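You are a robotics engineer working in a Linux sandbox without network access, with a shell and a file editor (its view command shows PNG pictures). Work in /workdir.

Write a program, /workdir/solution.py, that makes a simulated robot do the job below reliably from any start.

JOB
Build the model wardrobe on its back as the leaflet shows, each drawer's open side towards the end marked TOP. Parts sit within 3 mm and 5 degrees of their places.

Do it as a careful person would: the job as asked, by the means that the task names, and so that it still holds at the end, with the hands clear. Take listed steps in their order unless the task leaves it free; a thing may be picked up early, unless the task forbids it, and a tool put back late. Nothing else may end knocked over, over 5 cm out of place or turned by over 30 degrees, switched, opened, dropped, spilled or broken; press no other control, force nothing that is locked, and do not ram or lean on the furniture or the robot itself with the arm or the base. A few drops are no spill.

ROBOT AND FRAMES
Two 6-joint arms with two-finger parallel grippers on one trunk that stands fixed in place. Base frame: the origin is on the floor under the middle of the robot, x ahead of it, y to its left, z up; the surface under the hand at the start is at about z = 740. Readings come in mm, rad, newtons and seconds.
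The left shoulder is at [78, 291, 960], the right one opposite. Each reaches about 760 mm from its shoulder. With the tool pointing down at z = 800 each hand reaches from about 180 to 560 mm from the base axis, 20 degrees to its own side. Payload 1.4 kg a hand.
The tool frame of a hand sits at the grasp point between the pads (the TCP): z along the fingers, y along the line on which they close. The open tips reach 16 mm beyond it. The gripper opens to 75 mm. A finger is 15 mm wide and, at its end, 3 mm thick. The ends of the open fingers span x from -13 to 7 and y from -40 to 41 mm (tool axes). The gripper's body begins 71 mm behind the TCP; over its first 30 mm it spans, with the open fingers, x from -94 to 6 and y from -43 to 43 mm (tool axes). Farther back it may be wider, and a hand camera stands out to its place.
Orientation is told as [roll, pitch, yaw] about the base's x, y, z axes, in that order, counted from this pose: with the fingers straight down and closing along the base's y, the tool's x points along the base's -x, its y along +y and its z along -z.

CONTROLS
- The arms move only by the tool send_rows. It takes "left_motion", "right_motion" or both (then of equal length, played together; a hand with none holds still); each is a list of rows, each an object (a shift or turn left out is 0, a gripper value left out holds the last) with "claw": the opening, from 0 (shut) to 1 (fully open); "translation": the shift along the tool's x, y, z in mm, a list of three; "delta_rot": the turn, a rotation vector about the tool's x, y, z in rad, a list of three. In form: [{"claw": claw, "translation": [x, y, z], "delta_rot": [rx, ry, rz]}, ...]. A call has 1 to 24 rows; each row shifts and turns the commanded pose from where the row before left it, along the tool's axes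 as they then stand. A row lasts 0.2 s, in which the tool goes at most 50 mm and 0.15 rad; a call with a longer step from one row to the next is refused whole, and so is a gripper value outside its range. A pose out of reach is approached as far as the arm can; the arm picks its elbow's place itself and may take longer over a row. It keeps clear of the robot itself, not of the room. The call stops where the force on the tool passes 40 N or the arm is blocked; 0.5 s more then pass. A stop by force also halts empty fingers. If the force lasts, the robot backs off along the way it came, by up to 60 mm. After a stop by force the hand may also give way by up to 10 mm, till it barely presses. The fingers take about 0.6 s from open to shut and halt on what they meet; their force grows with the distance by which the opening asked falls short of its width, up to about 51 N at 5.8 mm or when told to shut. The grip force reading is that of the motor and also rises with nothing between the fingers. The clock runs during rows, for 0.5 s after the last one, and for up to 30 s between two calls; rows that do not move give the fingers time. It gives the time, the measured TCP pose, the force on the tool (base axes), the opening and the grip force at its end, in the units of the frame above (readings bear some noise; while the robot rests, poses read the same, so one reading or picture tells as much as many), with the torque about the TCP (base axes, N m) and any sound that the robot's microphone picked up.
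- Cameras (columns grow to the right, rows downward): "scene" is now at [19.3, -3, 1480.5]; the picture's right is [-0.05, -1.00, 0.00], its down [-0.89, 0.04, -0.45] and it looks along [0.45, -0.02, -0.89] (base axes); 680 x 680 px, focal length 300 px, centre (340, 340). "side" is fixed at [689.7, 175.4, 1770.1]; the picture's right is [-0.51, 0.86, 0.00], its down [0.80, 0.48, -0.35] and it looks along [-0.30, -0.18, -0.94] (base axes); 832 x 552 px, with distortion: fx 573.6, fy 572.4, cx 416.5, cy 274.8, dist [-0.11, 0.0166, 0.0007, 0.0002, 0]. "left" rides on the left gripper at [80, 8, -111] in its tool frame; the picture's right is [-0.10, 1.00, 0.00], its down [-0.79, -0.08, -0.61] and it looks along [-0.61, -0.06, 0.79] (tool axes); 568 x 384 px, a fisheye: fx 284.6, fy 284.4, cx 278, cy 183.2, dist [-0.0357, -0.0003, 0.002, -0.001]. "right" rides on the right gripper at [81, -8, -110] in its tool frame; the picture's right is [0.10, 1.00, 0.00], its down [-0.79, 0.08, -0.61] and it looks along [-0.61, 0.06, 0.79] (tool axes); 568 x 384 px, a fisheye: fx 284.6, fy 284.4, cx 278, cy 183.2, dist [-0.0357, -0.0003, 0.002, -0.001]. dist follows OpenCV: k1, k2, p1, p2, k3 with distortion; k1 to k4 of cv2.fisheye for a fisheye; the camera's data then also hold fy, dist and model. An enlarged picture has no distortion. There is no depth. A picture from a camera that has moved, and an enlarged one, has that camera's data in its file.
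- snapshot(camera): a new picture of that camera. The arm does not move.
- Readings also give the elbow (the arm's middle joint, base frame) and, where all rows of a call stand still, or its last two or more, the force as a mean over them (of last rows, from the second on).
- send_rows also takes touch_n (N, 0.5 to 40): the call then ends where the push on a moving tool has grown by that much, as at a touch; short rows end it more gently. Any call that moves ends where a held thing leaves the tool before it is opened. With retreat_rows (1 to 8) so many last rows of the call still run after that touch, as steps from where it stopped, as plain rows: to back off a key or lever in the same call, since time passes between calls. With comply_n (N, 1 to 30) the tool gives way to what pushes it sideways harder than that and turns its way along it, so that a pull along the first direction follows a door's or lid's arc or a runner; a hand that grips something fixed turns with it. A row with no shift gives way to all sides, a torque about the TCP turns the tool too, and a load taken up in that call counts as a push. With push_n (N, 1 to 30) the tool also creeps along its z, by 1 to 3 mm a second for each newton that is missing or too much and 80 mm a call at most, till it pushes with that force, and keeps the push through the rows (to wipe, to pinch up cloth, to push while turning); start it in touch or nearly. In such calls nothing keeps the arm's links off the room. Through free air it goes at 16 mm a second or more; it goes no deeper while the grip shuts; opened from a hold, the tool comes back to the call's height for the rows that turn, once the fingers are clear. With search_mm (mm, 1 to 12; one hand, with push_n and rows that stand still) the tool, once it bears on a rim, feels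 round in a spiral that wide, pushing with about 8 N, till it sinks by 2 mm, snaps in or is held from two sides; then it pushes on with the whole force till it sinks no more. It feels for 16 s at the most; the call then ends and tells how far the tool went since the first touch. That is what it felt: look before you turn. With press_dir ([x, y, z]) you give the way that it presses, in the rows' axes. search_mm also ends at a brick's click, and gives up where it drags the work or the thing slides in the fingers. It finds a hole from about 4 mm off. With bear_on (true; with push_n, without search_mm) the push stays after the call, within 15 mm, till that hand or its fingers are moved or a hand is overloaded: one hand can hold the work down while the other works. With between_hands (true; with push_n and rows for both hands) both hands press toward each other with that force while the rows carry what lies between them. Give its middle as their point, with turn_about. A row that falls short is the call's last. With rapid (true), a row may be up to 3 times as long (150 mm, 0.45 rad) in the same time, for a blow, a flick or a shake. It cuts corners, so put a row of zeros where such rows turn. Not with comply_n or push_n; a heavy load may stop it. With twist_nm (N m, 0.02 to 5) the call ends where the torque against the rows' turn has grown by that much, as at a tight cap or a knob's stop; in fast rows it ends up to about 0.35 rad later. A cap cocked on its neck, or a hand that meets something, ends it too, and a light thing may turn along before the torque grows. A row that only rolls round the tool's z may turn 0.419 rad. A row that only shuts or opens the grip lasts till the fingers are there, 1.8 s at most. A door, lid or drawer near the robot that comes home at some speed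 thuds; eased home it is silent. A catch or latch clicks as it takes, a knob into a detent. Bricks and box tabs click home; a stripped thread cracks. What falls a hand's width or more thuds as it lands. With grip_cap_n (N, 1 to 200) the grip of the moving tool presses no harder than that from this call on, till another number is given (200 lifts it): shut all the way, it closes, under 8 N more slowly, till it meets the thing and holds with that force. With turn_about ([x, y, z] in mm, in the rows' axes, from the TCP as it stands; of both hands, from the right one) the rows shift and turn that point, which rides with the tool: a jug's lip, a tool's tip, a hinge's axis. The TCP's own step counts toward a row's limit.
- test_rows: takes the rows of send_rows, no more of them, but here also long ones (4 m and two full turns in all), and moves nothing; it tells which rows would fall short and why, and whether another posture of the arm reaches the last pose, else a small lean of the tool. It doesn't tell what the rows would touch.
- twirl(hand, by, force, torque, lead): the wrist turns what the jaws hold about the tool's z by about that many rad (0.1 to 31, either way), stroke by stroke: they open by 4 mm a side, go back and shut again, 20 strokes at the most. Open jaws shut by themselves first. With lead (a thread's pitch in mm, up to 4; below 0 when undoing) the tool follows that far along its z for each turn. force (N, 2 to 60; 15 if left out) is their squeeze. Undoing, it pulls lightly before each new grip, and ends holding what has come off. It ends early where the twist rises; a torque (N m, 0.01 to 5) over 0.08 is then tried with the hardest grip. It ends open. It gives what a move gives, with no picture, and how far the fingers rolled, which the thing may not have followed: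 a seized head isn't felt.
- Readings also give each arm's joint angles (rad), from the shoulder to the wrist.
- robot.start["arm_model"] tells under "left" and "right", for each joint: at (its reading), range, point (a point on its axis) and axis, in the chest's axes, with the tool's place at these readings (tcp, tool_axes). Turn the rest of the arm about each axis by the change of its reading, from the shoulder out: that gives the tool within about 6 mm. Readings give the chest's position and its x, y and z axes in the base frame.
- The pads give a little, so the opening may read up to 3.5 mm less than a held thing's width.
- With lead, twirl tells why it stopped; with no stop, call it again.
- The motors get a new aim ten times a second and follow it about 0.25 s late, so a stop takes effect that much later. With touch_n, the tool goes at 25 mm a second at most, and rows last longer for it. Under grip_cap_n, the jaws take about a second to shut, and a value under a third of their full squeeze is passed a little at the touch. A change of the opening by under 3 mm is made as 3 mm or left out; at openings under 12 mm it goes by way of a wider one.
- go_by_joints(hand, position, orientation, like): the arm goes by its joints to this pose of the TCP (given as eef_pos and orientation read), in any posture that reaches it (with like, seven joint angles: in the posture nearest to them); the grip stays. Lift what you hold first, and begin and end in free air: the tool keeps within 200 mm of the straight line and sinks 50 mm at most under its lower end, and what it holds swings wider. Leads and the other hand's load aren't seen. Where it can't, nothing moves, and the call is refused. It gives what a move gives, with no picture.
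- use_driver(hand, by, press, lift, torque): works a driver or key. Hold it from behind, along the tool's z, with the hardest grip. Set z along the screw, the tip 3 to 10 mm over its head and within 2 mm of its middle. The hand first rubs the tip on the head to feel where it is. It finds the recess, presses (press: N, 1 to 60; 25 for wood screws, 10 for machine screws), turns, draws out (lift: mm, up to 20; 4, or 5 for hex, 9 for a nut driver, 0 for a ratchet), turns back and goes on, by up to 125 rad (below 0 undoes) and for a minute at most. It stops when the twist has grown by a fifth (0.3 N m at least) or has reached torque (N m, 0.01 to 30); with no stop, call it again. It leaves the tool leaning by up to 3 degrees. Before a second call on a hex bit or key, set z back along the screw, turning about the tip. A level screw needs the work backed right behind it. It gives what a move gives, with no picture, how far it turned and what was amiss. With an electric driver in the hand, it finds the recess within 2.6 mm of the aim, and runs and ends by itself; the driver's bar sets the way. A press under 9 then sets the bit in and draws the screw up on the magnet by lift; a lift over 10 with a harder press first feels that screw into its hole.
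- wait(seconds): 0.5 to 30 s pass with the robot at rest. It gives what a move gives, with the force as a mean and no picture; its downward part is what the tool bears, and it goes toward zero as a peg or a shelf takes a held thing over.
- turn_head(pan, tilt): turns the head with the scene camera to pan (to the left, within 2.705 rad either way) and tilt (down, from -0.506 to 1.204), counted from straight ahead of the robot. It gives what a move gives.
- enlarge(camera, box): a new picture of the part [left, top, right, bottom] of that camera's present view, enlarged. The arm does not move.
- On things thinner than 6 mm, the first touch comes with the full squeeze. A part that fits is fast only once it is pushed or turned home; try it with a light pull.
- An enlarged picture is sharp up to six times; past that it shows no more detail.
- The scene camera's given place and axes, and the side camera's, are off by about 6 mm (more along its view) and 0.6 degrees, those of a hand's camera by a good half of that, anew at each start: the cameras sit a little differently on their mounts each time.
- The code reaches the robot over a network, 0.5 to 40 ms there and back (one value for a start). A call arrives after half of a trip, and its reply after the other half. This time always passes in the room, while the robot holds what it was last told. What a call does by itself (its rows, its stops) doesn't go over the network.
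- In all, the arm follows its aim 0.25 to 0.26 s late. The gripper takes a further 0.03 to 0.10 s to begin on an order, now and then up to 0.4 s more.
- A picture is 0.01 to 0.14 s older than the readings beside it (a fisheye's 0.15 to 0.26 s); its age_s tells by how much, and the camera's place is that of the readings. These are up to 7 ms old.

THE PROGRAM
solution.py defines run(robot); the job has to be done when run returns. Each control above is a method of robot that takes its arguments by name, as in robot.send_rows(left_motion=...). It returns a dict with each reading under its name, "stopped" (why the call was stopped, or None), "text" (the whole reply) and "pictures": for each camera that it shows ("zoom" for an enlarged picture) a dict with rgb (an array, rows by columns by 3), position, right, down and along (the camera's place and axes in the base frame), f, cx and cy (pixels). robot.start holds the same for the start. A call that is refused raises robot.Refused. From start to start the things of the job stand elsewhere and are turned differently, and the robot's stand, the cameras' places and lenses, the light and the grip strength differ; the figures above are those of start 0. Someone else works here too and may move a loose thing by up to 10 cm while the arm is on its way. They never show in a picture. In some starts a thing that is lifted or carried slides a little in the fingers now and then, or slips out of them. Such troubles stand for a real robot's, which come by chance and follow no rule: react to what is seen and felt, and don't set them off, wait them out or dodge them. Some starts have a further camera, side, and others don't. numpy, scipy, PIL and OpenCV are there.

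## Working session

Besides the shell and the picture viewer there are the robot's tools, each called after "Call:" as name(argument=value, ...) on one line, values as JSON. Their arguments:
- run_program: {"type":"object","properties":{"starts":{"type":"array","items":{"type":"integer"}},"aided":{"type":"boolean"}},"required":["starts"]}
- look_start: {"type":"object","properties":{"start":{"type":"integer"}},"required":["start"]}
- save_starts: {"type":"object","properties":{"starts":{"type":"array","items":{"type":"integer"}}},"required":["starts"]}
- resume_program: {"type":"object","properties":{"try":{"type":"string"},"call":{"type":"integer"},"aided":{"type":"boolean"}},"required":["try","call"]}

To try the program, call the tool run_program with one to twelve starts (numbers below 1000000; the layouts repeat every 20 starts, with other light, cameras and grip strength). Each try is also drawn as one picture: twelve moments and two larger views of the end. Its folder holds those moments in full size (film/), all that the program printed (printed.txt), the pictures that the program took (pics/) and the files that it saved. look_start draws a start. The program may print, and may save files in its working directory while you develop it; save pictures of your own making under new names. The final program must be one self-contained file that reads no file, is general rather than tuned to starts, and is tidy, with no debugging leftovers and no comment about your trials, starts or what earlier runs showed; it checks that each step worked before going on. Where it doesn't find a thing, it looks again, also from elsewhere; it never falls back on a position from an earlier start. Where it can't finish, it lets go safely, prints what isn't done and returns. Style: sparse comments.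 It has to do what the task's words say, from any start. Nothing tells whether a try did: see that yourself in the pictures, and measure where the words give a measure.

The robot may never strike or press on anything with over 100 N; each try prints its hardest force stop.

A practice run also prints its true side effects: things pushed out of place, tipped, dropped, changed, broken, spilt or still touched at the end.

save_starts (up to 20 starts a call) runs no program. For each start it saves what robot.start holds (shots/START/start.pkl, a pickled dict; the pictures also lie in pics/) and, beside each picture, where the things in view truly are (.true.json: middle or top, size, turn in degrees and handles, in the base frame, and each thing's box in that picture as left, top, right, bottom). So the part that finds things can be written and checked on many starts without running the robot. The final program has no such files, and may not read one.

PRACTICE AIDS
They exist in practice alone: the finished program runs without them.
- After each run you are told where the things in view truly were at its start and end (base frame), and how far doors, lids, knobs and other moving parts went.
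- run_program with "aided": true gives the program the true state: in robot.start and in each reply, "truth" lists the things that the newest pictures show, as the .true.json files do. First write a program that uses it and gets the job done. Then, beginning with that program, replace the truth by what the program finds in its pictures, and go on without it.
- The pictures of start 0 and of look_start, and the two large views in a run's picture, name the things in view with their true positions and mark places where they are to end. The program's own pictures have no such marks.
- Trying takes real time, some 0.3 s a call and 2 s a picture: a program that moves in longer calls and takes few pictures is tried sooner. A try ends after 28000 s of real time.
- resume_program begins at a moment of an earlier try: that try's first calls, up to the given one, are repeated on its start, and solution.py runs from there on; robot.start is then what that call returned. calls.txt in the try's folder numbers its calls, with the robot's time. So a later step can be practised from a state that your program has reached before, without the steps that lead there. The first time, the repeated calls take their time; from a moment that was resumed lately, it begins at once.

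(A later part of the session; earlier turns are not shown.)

```bash
cd /workdir; cat src/a_geom.py src/d_kin.py; cat dev/lib.py dev/gates.py
```

```text
import collections
import contextlib
import functools
import itertools

import cv2
import numpy as np
from scipy import ndimage
from scipy.spatial import cKDTree
from scipy.spatial.transform import Rotation

DEG = np.pi / 180
UP = np.array([0.0, 0.0, 1.0])


# ---------------------------------------------------------------- poses

def pose(t=(0, 0, 0), r=(0, 0, 0)):
    T = np.eye(4)
    T[:3, :3] = cv2.Rodrigues(np.array(r, float))[0]
    T[:3, 3] = t
    return T


def flat(x, y, z, yaw=0.0):
    return pose((x, y, z), (0, 0, yaw))


def inv(T):
    S = np.eye(4)
    S[:3, :3] = T[:3, :3].T
    S[:3, 3] = -T[:3, :3].T @ T[:3, 3]
    return S


def apply(T, P):
    return np.asarray(P, float) @ T[:3, :3].T + T[:3, 3]


def rotvec(R):
    return Rotation.from_matrix(R[:3, :3]).as_rotvec()


def twist(T):
    return np.r_[T[:3, 3], rotvec(T)]


def heading(T):
    return np.arctan2(T[1, 0], T[0, 0])


def wrap(a):
    return (a + np.pi) % (2 * np.pi) - np.pi


def shifted(T, d):
    S = T.copy()
    S[:3, 3] += d
    return S


def offset(A, B):
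    """The shift and the turn, in base axes, that take pose A to pose B."""
    return np.r_[B[:3, 3] - A[:3, 3], rotvec(B[:3, :3] @ A[:3, :3].T)]


def moved(T, d):
    S = pose(T[:3, 3] + d[:3], d[3:])
    S[:3, :3] = S[:3, :3] @ T[:3, :3]
    return S


def blend(A, B, s):
    T = A @ pose(r=rotvec(inv(A) @ B) * s)
    T[:3, 3] = A[:3, 3] + s * (B[:3, 3] - A[:3, 3])
    return T


def unit(v):
    return v / np.linalg.norm(v)


def sigma(t, r):
    """Six standard deviations from millimetres and degrees."""
    return np.r_[np.broadcast_to(t, 3), np.broadcast_to(r, 3) * DEG].astype(float)


# ---------------------------------------------------------------- shapes

def box(x0, x1, y0, y1, z0, z1):
    return np.sort([[x0, y0, z0], [x1, y1, z1]], axis=0).astype(float)


def runs_of(flags):
    step = np.diff(np.r_[0, flags.astype(int), 0])
    return zip(np.flatnonzero(step > 0), np.flatnonzero(step < 0))


class Shape:
    """Boxes less holes, with the edges that a camera can see on them."""

    def __init__(self, solids, holes=(), drawn=True):
        self.boxes = np.array(solids)
        self.hull = np.array([self.boxes[:, 0].min(0), self.boxes[:, 1].max(0)])
        self.edges = np.zeros((0, 2, 3))
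        self.sharp = np.zeros(0, bool)
        if drawn:
            self.carve(list(solids), list(holes))

    def carve(self, solids, holes):
        corners = np.clip(np.concatenate(solids + holes), *self.hull)
        grid = [np.unique(corners[:, a].round(3)) for a in range(3)]
        mid = np.stack(np.meshgrid(*[(g[1:] + g[:-1]) / 2 for g in grid], indexing="ij"), -1)
        full = np.zeros(mid.shape[:3], bool)
        for k, b in enumerate(solids + holes):
            full[((mid > b[0]) & (mid < b[1])).all(-1)] = k < len(solids)
        edges, sharp = [], []
        for a in range(3):
            b, c = [k for k in range(3) if k != a]
            cells = np.pad(np.moveaxis(full, a, 2), ((1, 1), (1, 1), (0, 0))).astype(int)
            count = cells[1:, 1:] + cells[1:, :-1] + cells[:-1, 1:] + cells[:-1, :-1]
            for j, k, n in itertools.product(range(len(grid[b])), range(len(grid[c])), (1, 3)):
                for span in runs_of(count[j, k] == n):
                    e = np.zeros((2, 3))
                    e[:, a], e[:, b], e[:, c] = grid[a][list(span)], grid[b][j], grid[c][k]
                    edges.append(e)
                    sharp.append(n == 1)
        self.edges, self.sharp = np.array(edges), np.array(sharp)
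        boxes, left = [], full.copy()
        while left.any():
            lo = np.argwhere(left)[0]
            hi = lo + 1
            for a in range(3):
                while hi[a] < full.shape[a] and full[tuple(map(slice, lo, hi + np.eye(3, dtype=int)[a]))].all():
                    hi[a] += 1
            left[tuple(map(slice, lo, hi))] = False
            boxes.append([[grid[a][i[a]] for a in range(3)] for i in (lo, hi)])
        self.boxes = np.array(boxes)

    def outline(self, eye):
        return self.edges, self.sharp


class Rod(Shape):
    """A round bar along x whose lowest line lies at z = 0."""

    def __init__(self, length, radius):
        core = 0.68 * radius
        super().__init__([box(0.4 - length / 2, length / 2 - 0.4, -core, core, radius - core, radius + core)], drawn=False)
        self.hull = box(-length / 2, length / 2, -radius, radius, 0, 2 * radius)
        self.half, self.radius = length / 2, radius

    def outline(self, eye):
        facing = np.arctan2(eye[2] - self.radius, eye[1])

        def point(x, angle):
            return [x, self.radius * np.cos(facing + angle), self.radius * (1 + np.sin(facing + angle))]

        rim = np.arccos(self.radius / np.hypot(eye[1], eye[2] - self.radius))
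        edges = [[point(-self.half, a), point(self.half, a)] for a in (-rim, rim)]
        for x in (-self.half, self.half):
            for a in (0, np.pi) if eye[0] / x > 1 else (0,):
                edges.append([point(x, a - 0.45), point(x, a + 0.45)])
        return np.array(edges), np.ones(len(edges), bool)


class Lines(Shape):
    """Edges that hide nothing."""

    def __init__(self, edges):
        self.edges, self.sharp = np.array(edges, float), np.ones(len(edges), bool)
        self.hull, self.boxes = np.zeros((2, 3)), np.zeros((0, 2, 3))


class Frame:
    """A pose that hangs on a parent frame; with a shape it is a body."""

    def __init__(self, local, parent=None, shape=None, name=""):
        self.local, self.parent, self.shape, self.name = local, parent, shape, name

    @property
    def world(self):
        return self.local if self.parent is None else self.parent.world @ self.local

    def chain(self):
        return [self] + (self.parent.chain() if self.parent else [])

    def put(self, world):
        self.local = world if self.parent is None else inv(self.parent.world) @ world

    def hang_on(self, parent):
        world = self.world
        self.parent = parent
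        self.put(world)


def crosses(boxes, origin, rays):
    """Which segments from origin along rays pass through which boxes."""
    slope = (1 / np.where(np.abs(rays) < 1e-6, 1e-6, rays)).astype(np.float32)
    near, far = np.float32(0), np.float32(1)
    for a in range(3):
        t0 = np.outer(slope[:, a], np.float32(boxes[:, 0, a] - origin[a]))
        t1 = np.outer(slope[:, a], np.float32(boxes[:, 1, a] - origin[a]))
        near = np.maximum(near, np.minimum(t0, t1))
        far = np.minimum(far, np.maximum(t0, t1))
    return near < far


def hidden(eye, points, bodies):
    rays = points - eye
    rays = rays * (1 - 0.35 / np.linalg.norm(rays, axis=1))[:, None]
    out = np.zeros(len(points), bool)
    for body in bodies:
        back = inv(body.world)
        origin, local = apply(back, eye), rays @ back[:3, :3].T
        near = np.flatnonzero(crosses(body.shape.hull[None], origin, local)[:, 0] & ~out)
        if len(near):
            apart = ((origin < body.shape.boxes[:, 0]) | (origin > body.shape.boxes[:, 1])).any(1)
            out[near] = crosses(body.shape.boxes[apart], origin, local[near]).any(1)
    return out


def skin(boxes, pitch):
    """Points about pitch apart on the faces of boxes."""
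    points = []
    for lo, hi in boxes:
        grid = np.stack(np.meshgrid(*[np.linspace(a, b, int((b - a) / pitch) + 2) for a, b in zip(lo, hi)]), -1)
        points.append(grid[((grid == lo) | (grid == hi)).any(-1)])
    return np.concatenate(points)


def box_distance(points, boxes):
    out = np.maximum(boxes[None, :, 0] - points[:, None], points[:, None] - boxes[None, :, 1])
    return (np.linalg.norm(np.maximum(out, 0), axis=2) + np.minimum(out.max(2), 0)).min(1)


def clearance(points, margins, bodies, limit=10.0):
    """How far the points stay from the bodies beyond their margins, up to limit."""
    for body in bodies:
        local = apply(inv(body.world), points)
        near = box_distance(local, body.shape.hull[None]) - margins < limit
        if near.any():
            limit = min(limit, (box_distance(local[near], body.shape.boxes) - margins[near]).min())
    return limit


# ---------------------------------------------------------------- arms

DOWN = np.diag([-1.0, 1.0, -1.0, 1.0])
JOINTS = [0, 1, 3, 4, 5, 6]


def tool_pose(reading, side):
    T = np.eye(4)
    T[:3, :3] = Rotation.from_euler("xyz", reading[side + "_orientation"]).as_matrix()
    T[:3, 3] = reading[side + "_eef_pos"]
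    return T @ DOWN


class Linkage:
    """Closed-form kinematics. Its angles are: swing, shoulder, elbow, wrist pitch, wrist side and roll."""

    def __init__(self, start, side):
        model = start["arm_model"][side]
        point = np.array(model["point"])[JOINTS] + start["chest position"]
        axis = np.array(model["axis"])[JOINTS]
        tool = np.eye(4)
        tool[:3, :3] = Rotation.from_matrix(np.array(model["tool_axes"]).T).as_matrix()
        tool[:3, 3] = np.array(model["tcp"]) + start["chest position"]
        wrist = point[5] + axis[5] * ((point[4] - point[5]) @ axis[5])
        self.base = np.r_[point[0, :2], point[1, 2]]
        self.step = np.linalg.norm(point[1] - self.base)
        self.upper, self.fore, self.drop = np.linalg.norm(np.diff([*point[1:4], wrist], axis=0), axis=1)
        self.wrist = apply(inv(tool), wrist)
        at = self.angles(tool)
        sign = np.sign(np.sum(self.jacobian(at)[3:].T * axis, axis=1))
        span = np.array(model["range"])[JOINTS] - np.array(model["at"])[JOINTS, None]
        self.limits = np.sort(at[:, None] + sign[:, None] * span, axis=1)
        self.limits[2, 0] = 0.0

    def angles(self, T):
        """The joint angles of a tool pose; an elbow angle below 0 tells how far it is out of reach."""
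        w = T[:3, :3] @ self.wrist + T[:3, 3] - self.base
        swing = np.arctan2(w[1], w[0])
        c, s = np.cos(swing), np.sin(swing)
        M = np.array([[c, s, 0], [-s, c, 0], [0, 0, 1]]) @ T[:3, :3] @ DOWN[:3, :3]
        pitch, side, roll = np.arctan2(M[0, 2], M[2, 2]), -np.arcsin(M[1, 2]), np.arctan2(M[1, 0], M[1, 1])
        r = np.hypot(w[0], w[1]) - self.step + self.drop * np.sin(pitch)
        h = w[2] + self.drop * np.cos(pitch)
        bend = (r * r + h * h - self.upper ** 2 - self.fore ** 2) / (2 * self.upper * self.fore)
        elbow = np.arccos(max(bend, -1)) if bend < 1 else 1 - bend
        shoulder = -np.arctan2(h, r) - np.arctan2(self.fore * np.sin(elbow), self.upper + self.fore * np.cos(elbow))
        return np.array([swing, shoulder, elbow, pitch - shoulder - elbow, side, roll])

    def frames(self, q):
        out = [flat(*self.base, q[0])]
        for reach, turn in (((self.step, 0, 0), (0, q[1], 0)), ((self.upper, 0, 0), (0, q[2], 0)),
                            ((self.fore, 0, 0), (0, q[3], 0)), ((0, 0, -self.drop), (q[4], 0, 0)),
                            ((0, 0, 0), (0, 0, q[5]))):
            out.append(out[-1] @ pose(reach, turn))
        return out + [out[-1] @ DOWN @ pose(-self.wrist)]

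    def tool(self, q):
        return self.frames(q)[-1]

    def jacobian(self, q):
        *joints, tool = self.frames(q)
        axes = np.array([F[:3, k] for F, k in zip(joints, (2, 1, 1, 1, 0, 2))])
        return np.r_[np.cross(axes, [tool[:3, 3] - F[:3, 3] for F in joints]).T, axes.T]

    def room(self, T):
        """How many radians the tightest joint has left at a pose."""
        q = self.angles(T)
        left = np.minimum(q - self.limits[:, 0], self.limits[:, 1] - q)
        left[2] -= 0.3
        return left.min()
import json,glob,sys,pickle,time
import numpy as np,cv2
np.set_printoptions(suppress=True,precision=2,linewidth=200)
for _f in sorted(glob.glob('/workdir/src/*.py')): exec(compile(open(_f).read(),_f,'exec'))
def loadpic(f):
    c=json.load(open(f.replace('.png','.json'))); c['rgb']=cv2.imread(f)[:,:,::-1].copy()
    for k in('position','right','down','along'): c[k]=np.array(c[k])
    return c
def overlay(view,wanted,bodies,scale=1):
    im=cv2.resize(np.clip(view.rgb,0,255).astype(np.uint8)[:,:,::-1],None,fx=scale,fy=scale,interpolation=cv2.INTER_CUBIC).copy()
    p=Probes(view,wanted,bodies,4)
    if len(p.local):
        miss,worth=p.match(np.zeros(len(p.local)),1.0)
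        for uv,m,w in zip(p.uv,miss,worth):
            c=(0,255,0) if abs(m)<1 and w>0.1 else (0,0,255)
            cv2.circle(im,tuple(np.round(((uv+0.5)*scale-0.5)*16).astype(int)),16,c,-1,cv2.LINE_AA,4)
    return im
def montage(ims,cols,path,size=None):
    size=size or max(max(i.shape[:2]) for i in ims); rows=-(-len(ims)//cols)
    W=np.zeros((rows*size,cols*size,3),np.uint8)
    for i,im in enumerate(ims):
        k=size/max(im.shape[:2]); im=cv2.resize(im,None,fx=k,fy=k,interpolation=cv2.INTER_AREA)
        W[(i//cols)*size:(i//cols)*size+im.shape[0],(i%cols)*size:(i%cols)*size+im.shape[1]]=im
    cv2.imwrite(path,W)
def plot(series,path,cols=2,w=700,h=220):
    """series: list of (title,[y or (x,y) arrays])"""
    rows=-(-len(series)//cols); W=np.full((rows*h,cols*w,3),255,np.uint8); C=[(200,0,0),(0,150,0),(0,0,220),(0,140,200),(150,0,150),(100,100,100)]
    for i,(title,ys) in enumerate(series):
        ys=[(np.array(y[0],float),np.array(y[1],float)) if isinstance(y,tuple) else (np.arange(len(y)),np.array(y,float)) for y in ys]
        x0,x1=min(np.nanmin(x) for x,y in ys),max(np.nanmax(x) for x,y in ys); y0,y1=min(np.nanmin(y) for x,y in ys),max(np.nanmax(y) for x,y in ys)
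        ox,oy=(i%cols)*w,(i//cols)*h
        cv2.rectangle(W,(ox+50,oy+18),(ox+w-8,oy+h-16),(180,180,180))
        for k,(x,y) in enumerate(ys):
            ok=np.isfinite(y); P=np.c_[ox+50+(x[ok]-x0)/(x1-x0+1e-9)*(w-58),oy+h-16-(y[ok]-y0)/(y1-y0+1e-9)*(h-34)].astype(np.int32)
            cv2.polylines(W,[P],False,C[k%6],1,cv2.LINE_AA)
            for p in P: cv2.circle(W,tuple(p),2,C[k%6],-1)
        for t,p in((title,(ox+55,oy+13)),(f'{y1:.3g}',(ox+2,oy+26)),(f'{y0:.3g}',(ox+2,oy+h-16)),(f'{x0:.3g}',(ox+50,oy+h-3)),(f'{x1:.3g}',(ox+w-45,oy+h-3))): cv2.putText(W,t,p,0,0.42,(0,0,0),1,cv2.LINE_AA)
    cv2.imwrite(path,W)
class _Dev:
    def __getattr__(s,k): return lambda *a,**kw: None
dev=_Dev()
def loadst(path,robot=None):
    class U(pickle.Unpickler):
        def persistent_load(_,k): return robot if k=='robot' else globals()[k] if k in globals() else SHAPES[k[1:]]
    return U(open(path,'rb')).load()
def scatter(panels,path,cols=3,w=460,h=300,grid=5):
    rows=-(-len(panels)//cols); W=np.full((rows*h,cols*w,3),255,np.uint8); C=[(200,0,0),(0,150,0),(0,0,220),(0,140,200),(150,0,150),(100,100,100),(200,200,0),(0,0,0)]
    for i,(t,x,y,c,xl,yl) in enumerate(panels):
        ox,oy=(i%cols)*w,(i//cols)*h; X=lambda v:int(ox+10+(v-xl[0])/(xl[1]-xl[0])*(w-20)); Y=lambda v:int(oy+h-10-(v-yl[0])/(yl[1]-yl[0])*(h-20))
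        for g in np.arange(-40,40)*grid:
            if yl[0]<=g<=yl[1]: cv2.line(W,(X(xl[0]),Y(g)),(X(xl[1]),Y(g)),(220,220,220) if g else (0,0,0))
        if xl[0]<0<xl[1]: cv2.line(W,(X(0),Y(yl[0])),(X(0),Y(yl[1])),(0,0,0))
        for a,b,k in zip(np.clip(x,*xl),np.clip(y,*yl),c): cv2.circle(W,(X(a),Y(b)),2,C[int(k)%8],-1)
        cv2.putText(W,f'{t} x{xl} y{yl}',(ox+12,oy+20),0,0.45,(0,0,0))
    cv2.imwrite(path,W)
class Replay:
    """A robot that hands out the saved pictures of a run from call n on."""
    def __init__(s,run,n): s.run,s.n=run,n
    def enlarge(s,**kw):
        f=sorted(glob.glob(s.run+'/pics/*_zoom.png'),key=lambda f:int(f.split('/')[-1].split('_')[0]))[s.n]; s.n+=1
        return {'pictures':{'zoom':loadpic(f)}}
def replay(run,n,off=0):
    """Redo the observation that ended with call n; gives bench, arm, views, fit."""
    robot=Replay(run,0); bench,arm,points,suspects,learn,robot.n=loadst('%s/st%04d.pkl'%(run,n),robot)
    def overhead(points):
        pic=robot.enlarge()['pictures']['zoom']; bench.head.local=camera_pose(pic); return View(pic,bench.eye)
    bench.overhead=overhead
    fit=bench.observe(arm,points,suspects,learn)
    return bench,arm,[p.view for p in fit.probes],fit
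def zoom(run,call):
    fs=sorted(glob.glob(run+'/pics/*_zoom.png'),key=lambda f:int(f.split('/')[-1].split('_')[0]))
    calls=[int(l.split()[0]) for l in open(run+'/calls.txt') if 'enlarge' in l]
    calls=calls[-len(fs):]
    return fs[int(np.argmin(np.abs(np.array(calls)-call)))]
import sys,re,numpy as np
for run in sys.argv[1:]:
    print('==',run); cur=None; out=[]
    def flush():
        if cur: print(cur,' '.join(out))
    last=None
    for l in open('/workdir/runs/%s/log.txt'%run):
        w=l.split()
        if len(w)<4: continue
        if w[3]=='PLAN': plan=' '.join(w[4:]).split(' [')[0]
        if w[3]=='hover': flush(); cur='%4s %-22s'%(w[0],re.sub(r' [\d.]+$','',plan)); out=[]; last=None
        if w[3]=='work':
            a=[np.array(x.split(),float) for x in re.findall(r'\[([^\]]*)\]',l)]; g,s,e=a[:3]
            k=0 if g[2]>0 else 1
            if last!=tuple(g): out.append('|'); last=tuple(g)
            elif not s.any(): out.append(';')
            out.append('%.1f'%e[1+3*k])
        if w[3] in('TROUBLE','UNSEATED','GONE'): out.append('<'+' '.join(w[3:9])[:30]+'>')
    flush()
```

```bash
cd /workdir; cat src/b_vision.py; ls runs
```

```text
# ---------------------------------------------------------------- fitting models to pictures

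def camera_pose(picture):
    T = np.eye(4)
    T[:3, :3] = Rotation.from_matrix(np.array([picture[k] for k in ("right", "down", "along")]).T).as_matrix()
    T[:3, 3] = picture["position"]
    return T


VIVID = np.float32(np.eye(3) + 0.9 * np.outer([1, -1, 0], [1, -1, 0]))


class View:
    """An undistorted picture, with reds set off from greens, and the frame of the camera that took it."""

    def __init__(self, picture, frame):
        self.picture, self.frame, self.f = picture, frame, picture["f"]
        self.centre = np.array([picture["cx"], picture["cy"]]) - 0.5
        self.rgb = cv2.GaussianBlur(cv2.transform(picture["rgb"].astype(np.float32), VIVID), (0, 0), 0.6)
        self.size = np.array(self.rgb.shape[1::-1])

    def project(self, points):
        P = apply(inv(self.frame.world), points)
        return self.centre + self.f * P[..., :2] / np.maximum(P[..., 2:], 1.0)

    def inside(self, uv, margin=4):
        return ((uv > margin) & (uv < self.size - 1 - margin)).all(-1)

    def colours(self, uv):
        uv = np.asarray(uv, np.float32)
        pairs = uv.reshape(-1, 2)
        pad = np.pad(pairs, ((0, -len(pairs) % 256), (0, 0))).reshape(-1, 256, 2)
        out = cv2.remap(self.rgb, pad, None, cv2.INTER_LINEAR, borderMode=cv2.BORDER_REPLICATE)
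        return out.reshape(-1, 3)[:len(pairs)].reshape(uv.shape[:-1] + (3,))

    def halved(self):
        small = cv2.resize(self.picture["rgb"], None, fx=0.5, fy=0.5, interpolation=cv2.INTER_AREA)
        cx, cy = (self.centre + 0.5) / 2
        return View({"rgb": small, "f": self.f / 2, "cx": cx, "cy": cy}, self.frame)

    def covered(self, bodies):
        mask = np.zeros(self.rgb.shape[:2], np.uint8)
        for body in bodies:
            for b in body.shape.boxes:
                corners = apply(body.world, list(itertools.product(*(b + [[-2.5], [2.5]]).T)))
                cv2.fillConvexPoly(mask, cv2.convexHull(np.clip(self.project(corners), -1e4, 1e4).astype(np.int32)), 1)
        return mask > 0


class Probes:
    """Points on the visible edges of some bodies, with the picture's contrast across each."""

    def __init__(self, view, wanted, bodies, reach):
        self.view, self.reach = view, int(reach)
        self.scatter(wanted, bodies)
        if len(self.local):
            self.scan()

    def scatter(self, wanted, bodies):
        view, eye = self.view, self.view.frame.world[:3, 3]
        rows = [np.zeros((0, 12))]
        for k, body in enumerate(bodies):
            T = body.world
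            edges, sharp = body.shape.outline(apply(inv(T), eye))
            if not len(edges):
                continue
            ends = view.project(apply(T, edges))
            seen = (ends.max(1) > 0).all(1) & (ends.min(1) < view.size).all(1)
            count = np.clip(np.linalg.norm(ends[:, 1] - ends[:, 0], axis=1) / 4, 1, 300).astype(int) * seen
            edge = np.repeat(np.arange(len(edges)), count)
            index = np.arange(len(edge)) - np.repeat(np.cumsum(count) - count, count)
            along = edges[edge, 1] - edges[edge, 0]
            local = edges[edge, 0] + along * ((index + 0.5) / count[edge])[:, None]
            use = (body in wanted) & sharp[edge] & ((index % 2 == 0) | (count[edge] < 12))
            along = along / np.linalg.norm(along, axis=1)[:, None]
            rows.append(np.c_[local, apply(T, local), along @ T[:3, :3].T, np.full(len(edge), k), edge + 1000 * k, use])
        rows = np.concatenate(rows)
        rows = rows[view.inside(view.project(rows[:, 3:6]))]
        rows = rows[~hidden(eye, rows[:, 3:6], bodies)]
        uv = view.project(rows[:, 3:6])
        tangent = view.project(rows[:, 3:6] + 0.2 * rows[:, 6:9]) - uv
        tangent /= np.linalg.norm(tangent, axis=1)[:, None] + 1e-9
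        normal = tangent[:, ::-1] * [-1, 1]
        keep = rows[:, 11] > 0
        pairs = cKDTree(uv).query_pairs(3.8, output_type="ndarray")
        for i, j in (pairs.T, pairs.T[::-1]):
            apart = np.abs(((uv[j] - uv[i]) * normal[i]).sum(1))
            keep[i[(rows[i, 10] != rows[j, 10]) & (apart > 0.5) & (np.abs((normal[i] * normal[j]).sum(1)) > 0.7)]] = False
        rows, self.uv, self.normal, self.tangent = rows[keep], uv[keep], normal[keep], tangent[keep]
        self.local, self.edge = rows[:, :3], rows[:, 10].astype(int)
        self.members = {bodies[int(k)]: np.flatnonzero(rows[:, 9] == k) for k in np.unique(rows[:, 9])}

    def scan(self):
        steps = np.arange(-self.reach - 2, self.reach + 3)
        line = self.uv[:, None] + steps[:, None] * self.normal[:, None]
        rgb = sum(self.view.colours(line + s * self.tangent[:, None]) for s in (-2.0, -0.7, 0.7, 2.0)) / 4
        slope = np.linalg.norm(rgb[:, 2:] - rgb[:, :-2], axis=2)
        left, mid, right = slope[:, :-2], slope[:, 1:-1], slope[:, 2:]
        contrast = mid / (rgb[:, 2:-2].mean(2) + 40)
        peak = (mid >= left) & (mid > right) & (contrast > 0.03)
        self.peak = steps[2:-2] + np.clip(0.5 * (left - right) / np.minimum(left - 2 * mid + right, -1e-6), -0.5, 0.5)
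        self.strength = peak * np.minimum((contrast - 0.02) / 0.1, 1.0)
        _, group, size = np.unique(self.edge, return_inverse=True, return_counts=True)
        self.crowd = size[group]

    def linearise(self, frames):
        """How far each probe now lies across its edge from where it was scanned, and the slopes of that."""
        points = np.zeros_like(self.local)
        for body, rows in self.members.items():
            points[rows] = apply(body.world, self.local[rows])
        T = self.view.frame.world
        P = apply(inv(T), points)
        shift = ((self.view.project(points) - self.uv) * self.normal).sum(1)
        pull = np.c_[self.normal, -(self.normal * P[:, :2]).sum(1) / P[:, 2]] * (self.view.f / P[:, 2:]) @ T[:3, :3].T
        J = np.zeros((len(points), 6 * len(frames)))
        for k, frame in enumerate(frames):
            sign = np.full(len(points), -float(frame in self.view.frame.chain()))
            for body, rows in self.members.items():
                sign[rows] += frame in body.chain()
            if sign.any():
                W = frame.world
                g = pull @ W[:3, :3] * sign[:, None]
                J[:, 6 * k:6 * k + 6] = np.c_[g, np.cross(apply(inv(W), points), g)]
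        return shift, J

    def match(self, shift, width):
        miss = self.peak - shift[:, None]
        worth = self.strength * np.exp(-0.5 * (miss / width) ** 2)
        best = worth.argmax(1)
        rows = np.arange(len(best))
        return miss[rows, best], worth[rows, best]


def nudge(frames, step):
    for k, frame in enumerate(frames):
        frame.local = frame.local @ pose(step[6 * k:6 * k + 3], step[6 * k + 3:6 * k + 6])


def search(views, wanted, bodies, spread, rng, reach=40):
    """Move the frames of spread, within about twice their deviations, to where the edges agree best."""
    frames, scale = list(spread), np.concatenate(list(spread.values()))
    slopes, tables = [], []
    for view in views:
        probes = Probes(view, wanted, bodies, reach)
        if len(probes.local):
            J = probes.linearise(frames)[1] * scale
            rows = np.flatnonzero(np.abs(J).max(1) > 0)
            rows = rng.permutation(rows)[:400]
            slopes.append(J[rows])
            tables.append(probes.strength[rows] / np.sqrt(1 + probes.crowd[rows, None] / 12))
    if sum(map(len, slopes)) < 8:
        return
    J, table = np.float32(np.concatenate(slopes)), np.float32(np.concatenate(tables))
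    total = table.max(1).sum() + 1e-6
    table = np.pad(table, ((0, 0), (1, 1)))
    base = np.arange(len(table)) * table.shape[1]
    swing = np.sqrt((J ** 2).sum(1).mean())
    values, axes = np.linalg.eigh(J.T @ J / len(J))
    crowd = np.r_[np.zeros((1, len(scale))), rng.normal(size=(2500, len(scale)))]
    for width in np.geomspace(np.clip(swing / 2.5, 1.5, 7), 1.0, 7):
        soft = np.zeros_like(table)
        for shift in range(-int(2.5 * width), int(2.5 * width) + 1):
            soft = np.maximum(soft, ndimage.shift(table, (0, shift), order=0) * np.exp(-0.5 * (shift / width) ** 2))
        soft[:, [0, -1]] = 0
        cells = np.clip(np.float32(crowd) @ J.T + (reach + 1.5), 0, table.shape[1] - 1).astype(int)
        score = soft.ravel()[cells + base].sum(1) / total - 0.002 * (crowd ** 2).sum(1)
        best = crowd[np.argsort(-score)[:60]]
        jump = axes * np.minimum(0.6, 0.7 * width / np.sqrt(np.maximum(values, 1e-9) * np.sum(values > width ** 2 / 4) + 1e-9))
        crowd = np.r_[best, np.repeat(best, 16, 0) + rng.normal(size=(960, len(scale))) @ jump.T]
    nudge(frames, best[0] * scale)


class Fit:
    """Least squares on the edges, each frame of spread tied to its prior pose."""

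    def __init__(self, views, wanted, bodies, spread, prior=None, widths=((3.0, 2.0, 1.4), (1.2, 0.8, 0.7))):
        self.views, self.frames = views, list(spread)
        frames = self.frames
        prior = {f: f.local.copy() for f in frames} | (prior or {})
        tie = 1 / np.concatenate(list(spread.values())) ** 2
        for stage in widths:
            self.probes = [p for p in (Probes(v, wanted, bodies, 3 * stage[0] + 2) for v in views) if len(p.local)]
            for width in np.repeat(stage, 2):
                H = np.diag(tie)
                g = -tie * np.concatenate([twist(inv(prior[f]) @ f.local) for f in frames])
                for probes in self.probes:
                    shift, J = probes.linearise(frames)
                    miss, worth = probes.match(shift, width)
                    weight = worth / (0.3 ** 2 + probes.crowd * 0.15 ** 2)
                    H += J.T @ (J * weight[:, None])
                    g += J.T @ (weight * miss)
                nudge(frames, np.linalg.solve(H, g))
        self.tally = {}
        for probes in self.probes:
            miss, worth = probes.match(probes.linearise([])[0], 1.0)
            for body, rows in probes.members.items():
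                self.tally[probes.view, body] = np.array([((np.abs(miss[rows]) < 1) & (worth[rows] > 0.1)).sum(), len(rows)])

    def count(self, body=None, view=None):
        return sum((n for (v, b), n in self.tally.items() if body in (None, b) and view in (None, v)), np.zeros(2))

    def tried(self, body):
        return self.count(body)[1]

    def support(self, body=None, view=None):
        """The share of probes that found their edge, and how many did."""
        found, tried = self.count(body, view)
        return found / max(tried, 1), found

    def worth(self):
        found, tried = self.count()
        return 2 * found - tried


def edge_field(rgb, free):
    """Edge strength, by the cosine and sine of twice the edge's angle from the first axis."""
    gx, gy = (cv2.Sobel(rgb, -1, *d, scale=1 / 8) for d in ((0, 1), (1, 0)))
    power = (gx * gx + gy * gy).sum(2) + 1e-6
    weight = np.clip(np.sqrt(power) / (rgb.mean(2) + 40) / 0.04 - 0.2, 0, 1) / power * free
    return np.dstack([(gy * gy - gx * gx).sum(2) * weight, -2 * (gx * gy).sum(2) * weight])


class Survey:
    """Pictures laid onto level planes over a region, to find things of known outline beside the known ones."""

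    def __init__(self, views, region, known, cell):
        self.views, self.origin, self.cell = views, np.array(region[::2], float), cell
        self.masks = [view.covered(known) for view in views]
        steps = [np.arange(lo + cell / 4, hi, cell / 2) for lo, hi in (region[:2], region[2:])]
        self.grid = np.stack(np.meshgrid(*[s[:len(s) // 2 * 2] for s in steps], indexing="ij"), -1)
        self.cells = np.array(self.grid.shape[:2]) // 2

    def plane(self, z):
        points = np.dstack([self.grid, np.full(self.grid.shape[:2], z)])
        rgb = np.zeros(points.shape, np.float32)
        seen, free = np.zeros((2,) + points.shape[:2], bool)
        for view, mask in zip(self.views, self.masks):
            uv = view.project(points)
            fresh = view.inside(uv) & ~seen
            if fresh.any():
                rgb[fresh] = view.colours(uv[fresh])
                free[fresh] = ~mask[tuple(uv[fresh].astype(int).T[::-1])]
                seen |= fresh
        return cv2.GaussianBlur(cv2.resize(edge_field(rgb, free), self.cells[::-1], interpolation=cv2.INTER_AREA), (0, 0), 0.6)

    @staticmethod
    def template(bodies):
        """Points and directions of the level edges that show from above, height by height."""
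        rows = []
        for body in bodies:
            edges, sharp = body.shape.outline(apply(inv(body.world), 1e5 * UP))
            for a, b in apply(body.world, edges[sharp]):
                if abs(a[2] - b[2]) < 1:
                    s = np.arange(0.75, np.linalg.norm(b - a), 1.5)[:, None] / np.linalg.norm(b - a)
                    rows.append(np.c_[a + s * (b - a), np.full(len(s), np.arctan2(*(b - a)[1::-1]))])
        rows = np.concatenate(rows)
        for body, rise in itertools.product(bodies, (1.0, 5.0, 20.0)):
            rows = rows[box_distance(apply(inv(body.world), rows[:, :3] + rise * UP), body.shape.boxes) > 0.1]
        levels, level = np.unique(rows[:, 2].round(), return_inverse=True)
        return [(z, rows[level == k]) for k, z in enumerate(levels) if (level == k).mean() > 0.1]

    def spot(self, root, bodies, count, yaws):
        """The likeliest poses of root, on which the bodies hang, at its present height and tilt."""
        kept = root.local
        root.local = lying = moved(kept, -np.r_[kept[:2, 3], 0, 0, 0, heading(kept)])
        levels = self.template(bodies)
        root.local = kept
        radius = max(np.linalg.norm(rows[:, :2], axis=1).max() for _, rows in levels)
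        size = [cv2.getOptimalDFTSize(int(n + radius / self.cell)) for n in self.cells]
        spectra = [cv2.dft(np.pad(self.plane(z), [(0, s - n) for s, n in zip(size, self.cells)] + [(0, 0)]))
                   for z, _ in levels]
        found = []
        for yaw in np.arange(*yaws, min(1.7 * self.cell / radius, 0.1)):
            total = 0
            for spectrum, (_, rows) in zip(spectra, levels):
                cells = np.round(apply(flat(0, 0, 0, yaw), rows[:, :3])[:, :2] / self.cell).astype(int) % size
                kernel = np.zeros_like(spectrum)
                np.add.at(kernel, tuple(cells.T), np.c_[np.cos(2 * (rows[:, 3] + yaw)), np.sin(2 * (rows[:, 3] + yaw))])
                total = total + cv2.mulSpectrums(spectrum, cv2.dft(kernel), 0, conjB=True)
            score = cv2.idft(total)[:self.cells[0], :self.cells[1], 0].copy()
            peaks = np.argwhere((score == cv2.dilate(score, np.ones((7, 7)))) & (score > 0.3 * score.max()))
            for cell in peaks[np.argsort(-score[tuple(peaks.T)])[:count]]:
                found.append((score[tuple(cell)], *(self.origin + (cell + 0.5) * self.cell), yaw))
        best = []
        for _, x, y, yaw in sorted(found, reverse=True):
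            if len(best) < count and all(np.hypot(x - a, y - b) > 8 or abs(wrap(yaw - c)) > 0.3 for a, b, c in best):
                best.append((x, y, yaw))
        return [flat(x, y, 0, yaw) @ lying for x, y, yaw in best]


class Rummage:
    """Looks for a block in any pose: it is to cover what has changed in the head's view, and to fit the edges."""

    def __init__(self, before, after, unsure, half, rng):
        self.after, self.half, self.rng = after, half, rng
        old, new = (cv2.GaussianBlur(view.rgb, (0, 0), 0.8) + 25 for view in (before, after))
        ratio = np.log(np.maximum(new, 1) / np.maximum(old, 1))
        ratio -= np.median(ratio, axis=(0, 1))
        change = np.hypot(ratio.mean(2) / 0.22, np.ptp(ratio, axis=2) / 0.09)
        self.change = np.float32(np.clip(3 * (change - 1), -1, 1) * ~after.covered(unsure))
        counts = np.clip(half // 8, 1, 8).astype(int)
        steps = [(2 * np.arange(n) + 1) / n - 1 for n in counts]
        edges, faces = [], []
        for a, (b, c) in zip(range(3), ((1, 2), (0, 2), (0, 1))):
            for signs, s in itertools.product(itertools.product((-1, 1), repeat=2), steps[a] if half[a] > 8 else ()):
                edges.append([np.insert(np.array(signs, float), a, s) * half, np.eye(3)[a], np.insert(signs, a, 0)])
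            area = np.eye(3)[a] * 4 * half[b] * half[c] / counts[b] / counts[c]
            for sign, *at in itertools.product((-1, 1), steps[b], steps[c]):
                faces.append([np.insert(at, a, sign) * half, sign * area])
        self.edges, self.faces = np.float32(edges).transpose(1, 0, 2), np.float32(faces).transpose(1, 0, 2)
        self.corners = np.array(list(itertools.product(*zip(-half, half))))

    def seen_from(self, view, centres, turns, image, blur):
        """In batches: the rows, their poses in the camera's frame, and a lookup in the blurred image."""
        eye = view.frame.world
        width = max(blur * view.f / np.linalg.norm(centres.mean(0) - eye[:3, 3]), 0.8)
        image = cv2.GaussianBlur(image, (0, 0), width)
        if image.ndim == 3:
            image /= np.maximum(np.linalg.norm(image, axis=2, keepdims=True), 0.8 / width)
        image = cv2.copyMakeBorder(image, 1, 1, 1, 1, cv2.BORDER_CONSTANT)

        def lookup(P):
            uv = np.clip(P[..., :2] / np.maximum(P[..., 2:], 1) * view.f + view.centre + 1.5, 0, view.size + 1).astype(int)
            return image[uv[..., 1], uv[..., 0]]

        for rows in np.array_split(np.arange(len(centres)), len(centres) // 4000 + 1):
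            yield rows, np.float32(turns[rows].transpose(0, 2, 1) @ eye[:3, :3]), np.float32(apply(inv(eye), centres[rows])), lookup

    def score(self, views, centres, turns, blur):
        total = np.zeros(len(centres))
        points, areas = self.faces
        for rows, R, t, lookup in self.seen_from(self.after, centres, turns, self.change, blur / 2):
            area = np.maximum(-(areas @ R @ t[:, :, None])[..., 0], 0) / np.linalg.norm(t, axis=1)[:, None]
            cover = (lookup(points @ R + t[:, None]) * area).sum(1)
            total[rows] = cover * (0.4 / area.sum(1) + 0.8 * self.half.min() / (4 * self.half.prod()))
        points, along, sides = self.edges
        for view in views:
            for rows, R, t, lookup in self.seen_from(view, centres, turns, edge_field(view.rgb, True), blur):
                shown = (-(R @ t[:, :, None]).transpose(0, 2, 1) * sides > self.half).any(2)
                P, D = points @ R + t[:, None], along @ R
                du, dv = np.moveaxis(D[..., :2] - P[..., :2] / np.maximum(P[..., 2:], 1) * D[..., 2:], 2, 0)
                agree = (lookup(P) * np.dstack([dv * dv - du * du, 2 * du * dv])).sum(2) / (du * du + dv * dv + 1e-6)
                total[rows] += (np.maximum(agree, -0.2) * shown).sum(1) / np.maximum(shown.sum(1), 1)
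        return total

    def guesses(self, floor, count):
        """Random poses where the picture has changed: most are low and lie on a broad face, many of them tilted."""
        rng, half, eye = self.rng, self.half, self.after.frame.world
        lying = np.array([pose(r=r)[:3, :3] for r in ((0, np.pi / 2, 0), (np.pi / 2, 0, 0), (0, 0, 0))])
        lying = lying[rng.choice(3, count, p=half ** -0.7 / (half ** -0.7).sum())]
        tilt = rng.normal(size=(count, 3)) * np.minimum(40 / half.max() * np.sqrt(half / half.max()), 0.5)
        turns = Rotation.from_rotvec(rng.uniform(0, 2 * np.pi, (count, 1)) * UP).as_matrix() @ lying
        turns = turns @ Rotation.from_rotvec(tilt * (rng.random((count, 1)) < 0.6)).as_matrix()
        odds = np.maximum(cv2.blur(self.change, (9, 9)) + 0.5, 1e-6).ravel().astype(float) ** 2
        v, u = np.unravel_index(rng.choice(len(odds), count, p=odds / odds.sum()), self.change.shape)
        rays = np.c_[(np.c_[u, v] - self.after.centre) / self.after.f, np.ones(count)] @ eye[:3, :3].T
        height = floor + np.abs(turns[:, 2]) @ half + 85 * rng.random(count) ** 3
        return eye[:3, 3] + rays * ((height - eye[2, 3]) / rays[:, 2])[:, None], turns

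    def spot(self, views, floor, count):
        """The likeliest poses of the block's middle above a floor."""
        rng, half = self.rng, self.half
        centres, turns = self.guesses(floor, 40000)
        for blur in (6, 5, 4, 3.2, 2.5, 2, 1.5, 1.2, 1, 0.8, 0.6, 0):
            above = centres[:, 2] - np.abs(turns[:, 2]) @ half - floor
            order = np.argsort(np.maximum(-2 - above, 0) / 20 + above / 1000 - self.score(views, centres, turns, blur))[:3000]
            if blur:
                marks = np.c_[centres[order], np.abs(turns[order]) @ half, turns[order, 0, 0] * turns[order, 1, 0] * half[0]]
                first = np.sort(np.unique((marks / (2 * blur + 3)).round(), axis=0, return_index=True)[1])
                best = np.repeat(order[first[:int(60 * blur)]], int(80 / blur))
                scale = rng.random((len(best), 1)) * (np.diff(best, prepend=-1) == 0)[:, None] * 1.6 * blur
                ray = centres[best] - self.after.frame.world[:3, 3]
                shift = rng.normal(size=ray.shape) + ray / np.linalg.norm(ray, axis=1)[:, None] * rng.normal(0, 2, scale.shape)
                swing = rng.normal(size=ray.shape) / np.hypot(np.roll(half, 1), np.roll(half, 2))
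                centres, turns = centres[best] + shift * scale, turns[best] @ Rotation.from_rotvec(swing * scale).as_matrix()
        found = []
        for k in order:
            T = pose(centres[k], Rotation.from_matrix(turns[k]).as_rotvec())
            if len(found) < count and all(cKDTree(apply(S, self.corners)).query(apply(T, self.corners))[0].max() > 8 for S in found):
                found.append(T)
        return found
013_start0
013_start1
013_start2
014_start2
016_start0
016_start1
016_start9
017_start3
017_start4
017_start9
018_start9
019_start9
020_start29
020_start3
020_start4
```

```bash
cd /workdir; python3 dev/gates.py 016_start0 016_start1 017_start3 017_start4 019_start9 020_start3 020_start4 020_start29 | cut -c1-220
```

```text
== 016_start0
== 016_start1
 120 hanging side left      | 0.3 | -0.1
 187 drawer side right      | -0.6 | 0.1
 264 roof right             | 1.6 -0.3 | -0.0
 384 floor right            | 1.7 0.3 | 0.5 <TROUBLE the drawer side leans>
 468 floor right            | 0.7 | 1.0
 531 divider right          | -3.3 -1.0 -0.4 1.4 | -0.2
 619 rail left              | -0.2 | 0.6
 677 long shelf left        | 0.2 | 0.2
 735 long shelf left        | -1.9 -0.9 -0.0 | 0.0
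 792 short shelf right      | -1.4 -1.2 -0.4 0.1 | 0.1
 849 short shelf right      | 0.2 | 0.1
 935 short shelf right      | -0.8 -0.9 -0.9 -0.6 ; 0.4 | 0.3 <UNSEATED long shelf [-2.77 -0.>
1003 long shelf right       | -0.0 -0.0 | -0.5
1064 short shelf right      | 0.1 | -0.1 <TROUBLE the drawer's open side> <TROUBLE the drawer's open side> <TROUBLE the drawer's open side> <TROUBLE the drawer's open side>
1229 drawer right           | -0.4 | -0.3 | -0.1 <TROUBLE the drawer's open side> <TROUBLE the drawer's open side> <TROUBLE the drawer's open side> <TROUBLE the drawer's open side> <TROUBLE the drawer's open side>
== 017_start3
== 017_start4
  98 hanging side left      | -11.6 -11.4 -11.3 -11.2 ; -12.4 -12.3 -12.3 -11.4 ; -11.4 -11.3 -11.3 -11.2 ; -12.8 -12.7 -12.5 -11.1 <TROUBLE the hanging side doesn>
 307 hanging side left      | -12.3 -12.4 -12.2 -12.1 ; -13.6 -13.4 -13.1 -13.0 ; -11.3 -11.2 -11.0 -11.0 ; -13.7 -13.6 -13.5 -13.5 <TROUBLE the hanging side doesn>
 517 hanging side left      | -13.7 -13.5 -13.5 -13.4 ; -13.0 -13.0 -12.7 -12.5 ; -13.2 -12.9 -12.2 -12.1 ; -12.6 -12.4 -12.3 -12.2 <TROUBLE the hanging side doesn>
 729 hanging side left      | -14.9 -14.6 -14.5 -14.5 ; -13.2 -13.1 -12.4 -12.3 ; -12.7 -12.6 -10.8 -10.5 ; -14.8 -14.8 -14.7 -13.9 <TROUBLE the hanging side doesn>
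 938 hanging side left      | -13.5 -13.4 -13.4 -12.9 ; -14.7 -14.6 -14.4 -13.8 ; -10.6 -10.5 -10.4 -10.4 ; -11.5 -11.4 -11.4 -11.3 <TROUBLE the hanging side doesn>
== 019_start9
  71 hanging side left      | -4.1 -4.1 -2.7 -2.2 ; -0.8 | 0.2
 196 drawer side right      | 0.1 | -0.2 0.2
== 020_start3
  73 hanging side left      | 0.5 | -0.4
 126 drawer side right      | -0.4 | -0.2 0.3
 205 roof right             | 2.6 0.2 | 0.7
 303 floor right            | 2.0 0.1 | 0.4
 384 divider right          | -2.4 -1.0 -0.1 -1.2 ; -3.7 -2.8 -0.5 -0.1 ; -3.0 -2.3 -1.8 0.9 ; -3.4 -2.7 -0.5 0.8 <TROUBLE the divider doesn't go>
 544 divider right          | -2.3 -0.9 -0.8 1.3 ; -3.6 -0.4 0.5 -1.5 ; -1.0 -1.0 -0.2 -1.5 ; -2.7 -1.0 0.5 -0.2 <TROUBLE the divider doesn't go>
 664 divider right          | -1.6 -0.2 0.1 -1.4 ; -3.1 -0.2 0.2 1.6 | -0.4
 774 rail left              | -0.3 | 1.1
 834 long shelf left        | -0.1 | 0.1
 895 long shelf left        | 0.5 0.3 0.2 1.9 ; -2.3 -0.8 0.1 | -0.1
 975 short shelf right      | 0.2 | -0.3
1046 short shelf right      | 1.6 -0.5 | -0.2
1104 short shelf right      | 2.1 0.9 -0.4 | -0.2
1170 short shelf right      | 1.9 -0.2 | -0.1
1242 drawer right           | -0.6 | -1.9 | -1.4
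1338 drawer right           | 0.8 | -1.6 | -0.3
1424 drawer right           | 1.3 | -0.7 | -0.8
1485 door left              | 2.8 | 2.5 <UNSEATED door [ 0.13 0.62 4.67>
1554 door left              | 3.3 | 4.1 <UNSEATED door [-0.39 0.79 4.44>
1625 door left              | 3.6 | 1.8 <UNSEATED door [-0.51 0.35 2.79>
1686 door left              | 4.7 | 0.8 <UNSEATED short shelf [ 1.47 -0> <UNSEATED door [-2.47 0.8 0.23 > <TROUBLE no hand can take the> <TROUBLE no hand can take the> <TROUBLE no hand can take the> <TROUBLE no hand can 
== 020_start4
  94 hanging side left      | 0.1 | -0.1
 147 drawer side right      | -0.3 | 0.3
 228 roof right             | 1.6 1.4 -0.0 | 0.1
 356 floor left             | -0.8 0.1 | 0.2
 422 divider right          | -3.5 -2.2 -0.1 -0.1 ; -1.4 -0.5 1.2 0.5 | 0.3
 511 rail left              | -0.2 | 0.3
 585 long shelf left        | -0.8 0.1 -0.0 | 0.3
 653 long shelf left        | -2.7 -1.4 -1.0 0.1 | -0.3
 714 short shelf right      | 0.8 -0.5 | -0.4
 799 short shelf right      | -0.3 0.3 | -0.4
 856 short shelf right      | -1.1 -0.9 -0.9 0.2 | -0.2
 919 short shelf right      | 0.7 -0.2 | 0.1
 985 drawer right           | -1.3 | -2.9 | -1.1 <TROUBLE the drawer is not wher>
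1107 drawer right           | -1.7 | -2.8 | -0.7
1166 drawer right           | -0.6 | -0.5 | -0.7
1225 door left              | 3.3 | 2.3
1292 door left              | 1.4 | 1.9 1.9 1.9 2.0 ; 1.4 <UNSEATED door [-2.88 0.77 0.36> <UNSEATED door [ 2.49 -0.14 0.2>
1369 door right             | 4.2 | 5.8 5.9 4.8 4.7 ; 7.1 6.6 5.3 5.2 ; 5.4 6.0 6.2 6.1 ; 5.7 6.0 6.3 5.9 <TROUBLE the door doesn't go in>
1526 door right             | 4.0 | 5.8 6.1 6.0 5.9 ; 5.6 5.9 6.0 5.3 ; 6.5 6.6 6.6 6.5 ; 5.4 6.0 6.2 6.0 <TROUBLE the door doesn't go in>
1679 door right             | -3.9 | -3.9 <UNSEATED door [-0.68 0.58 2.29>
1736 door right             | 3.9 | 2.7
1810 door left              | -2.4 | -4.7 -4.6 -4.4 -4.3 ; -3.2 -3.6 -3.6 -3.5 ; -5.5 -5.5 -5.6 -5.2 ; -4.8 -4.8 -4.9 -4.5 <TROUBLE the door doesn't go in> <TROUBLE the left arm stopped i> <UNSEATED door [-2.29 0.94 0.23
== 020_start29
  67 hanging side left      | -0.2 | 1.4 1.1 0.7 0.7 ; 0.2
 230 drawer side right      | -0.4 | -0.3 0.3
 280 roof left              | 0.7 -0.1 | 0.4
 352 floor left             | 2.0 -0.7 | -0.9
 438 divider right          | 0.3 -0.1 | -0.1
 498 rail left              | -0.2 | -0.9
 563 long shelf left        | 0.6 | 0.4 <TROUBLE the long shelf sticks>
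 652 long shelf left        | 0.2 | 0.1
 745 long shelf left        | 0.2 | -0.1
 902 short shelf right      | 0.1 0.2 | 0.5
 957 short shelf right      | 2.6 2.0 1.9 1.8 ; -0.5 -0.5 0.7 | 0.3
1028 short shelf right      | -0.8 0.7 | 0.4
1120 short shelf right      | 1.4 1.2 1.2 1.1 ; -1.8 0.7 0.2 | -0.4 <GONE short shelf> <UNSEATED drawer side [0.49 0.3> <TROUBLE the short shelf is gon> <UNSEATED short shelf [ 0.44 0.>
1339 drawer side right      | -3.1 -3.2 -3.3 -3.2 ; -3.1 -3.2 -3.1 -3.1 ; -2.9 -3.1 -3.1 -3.2 ; -2.9 -2.7 -2.7 -2.8 <TROUBLE the drawer side doesn'>
1580 drawer side right      <TROUBLE the right arm stopped >
1632 drawer side right      <TROUBLE the right arm stopped >
1684 drawer side right      | -0.6 -1.8 -2.7 <TROUBLE the right arm stopped >
```

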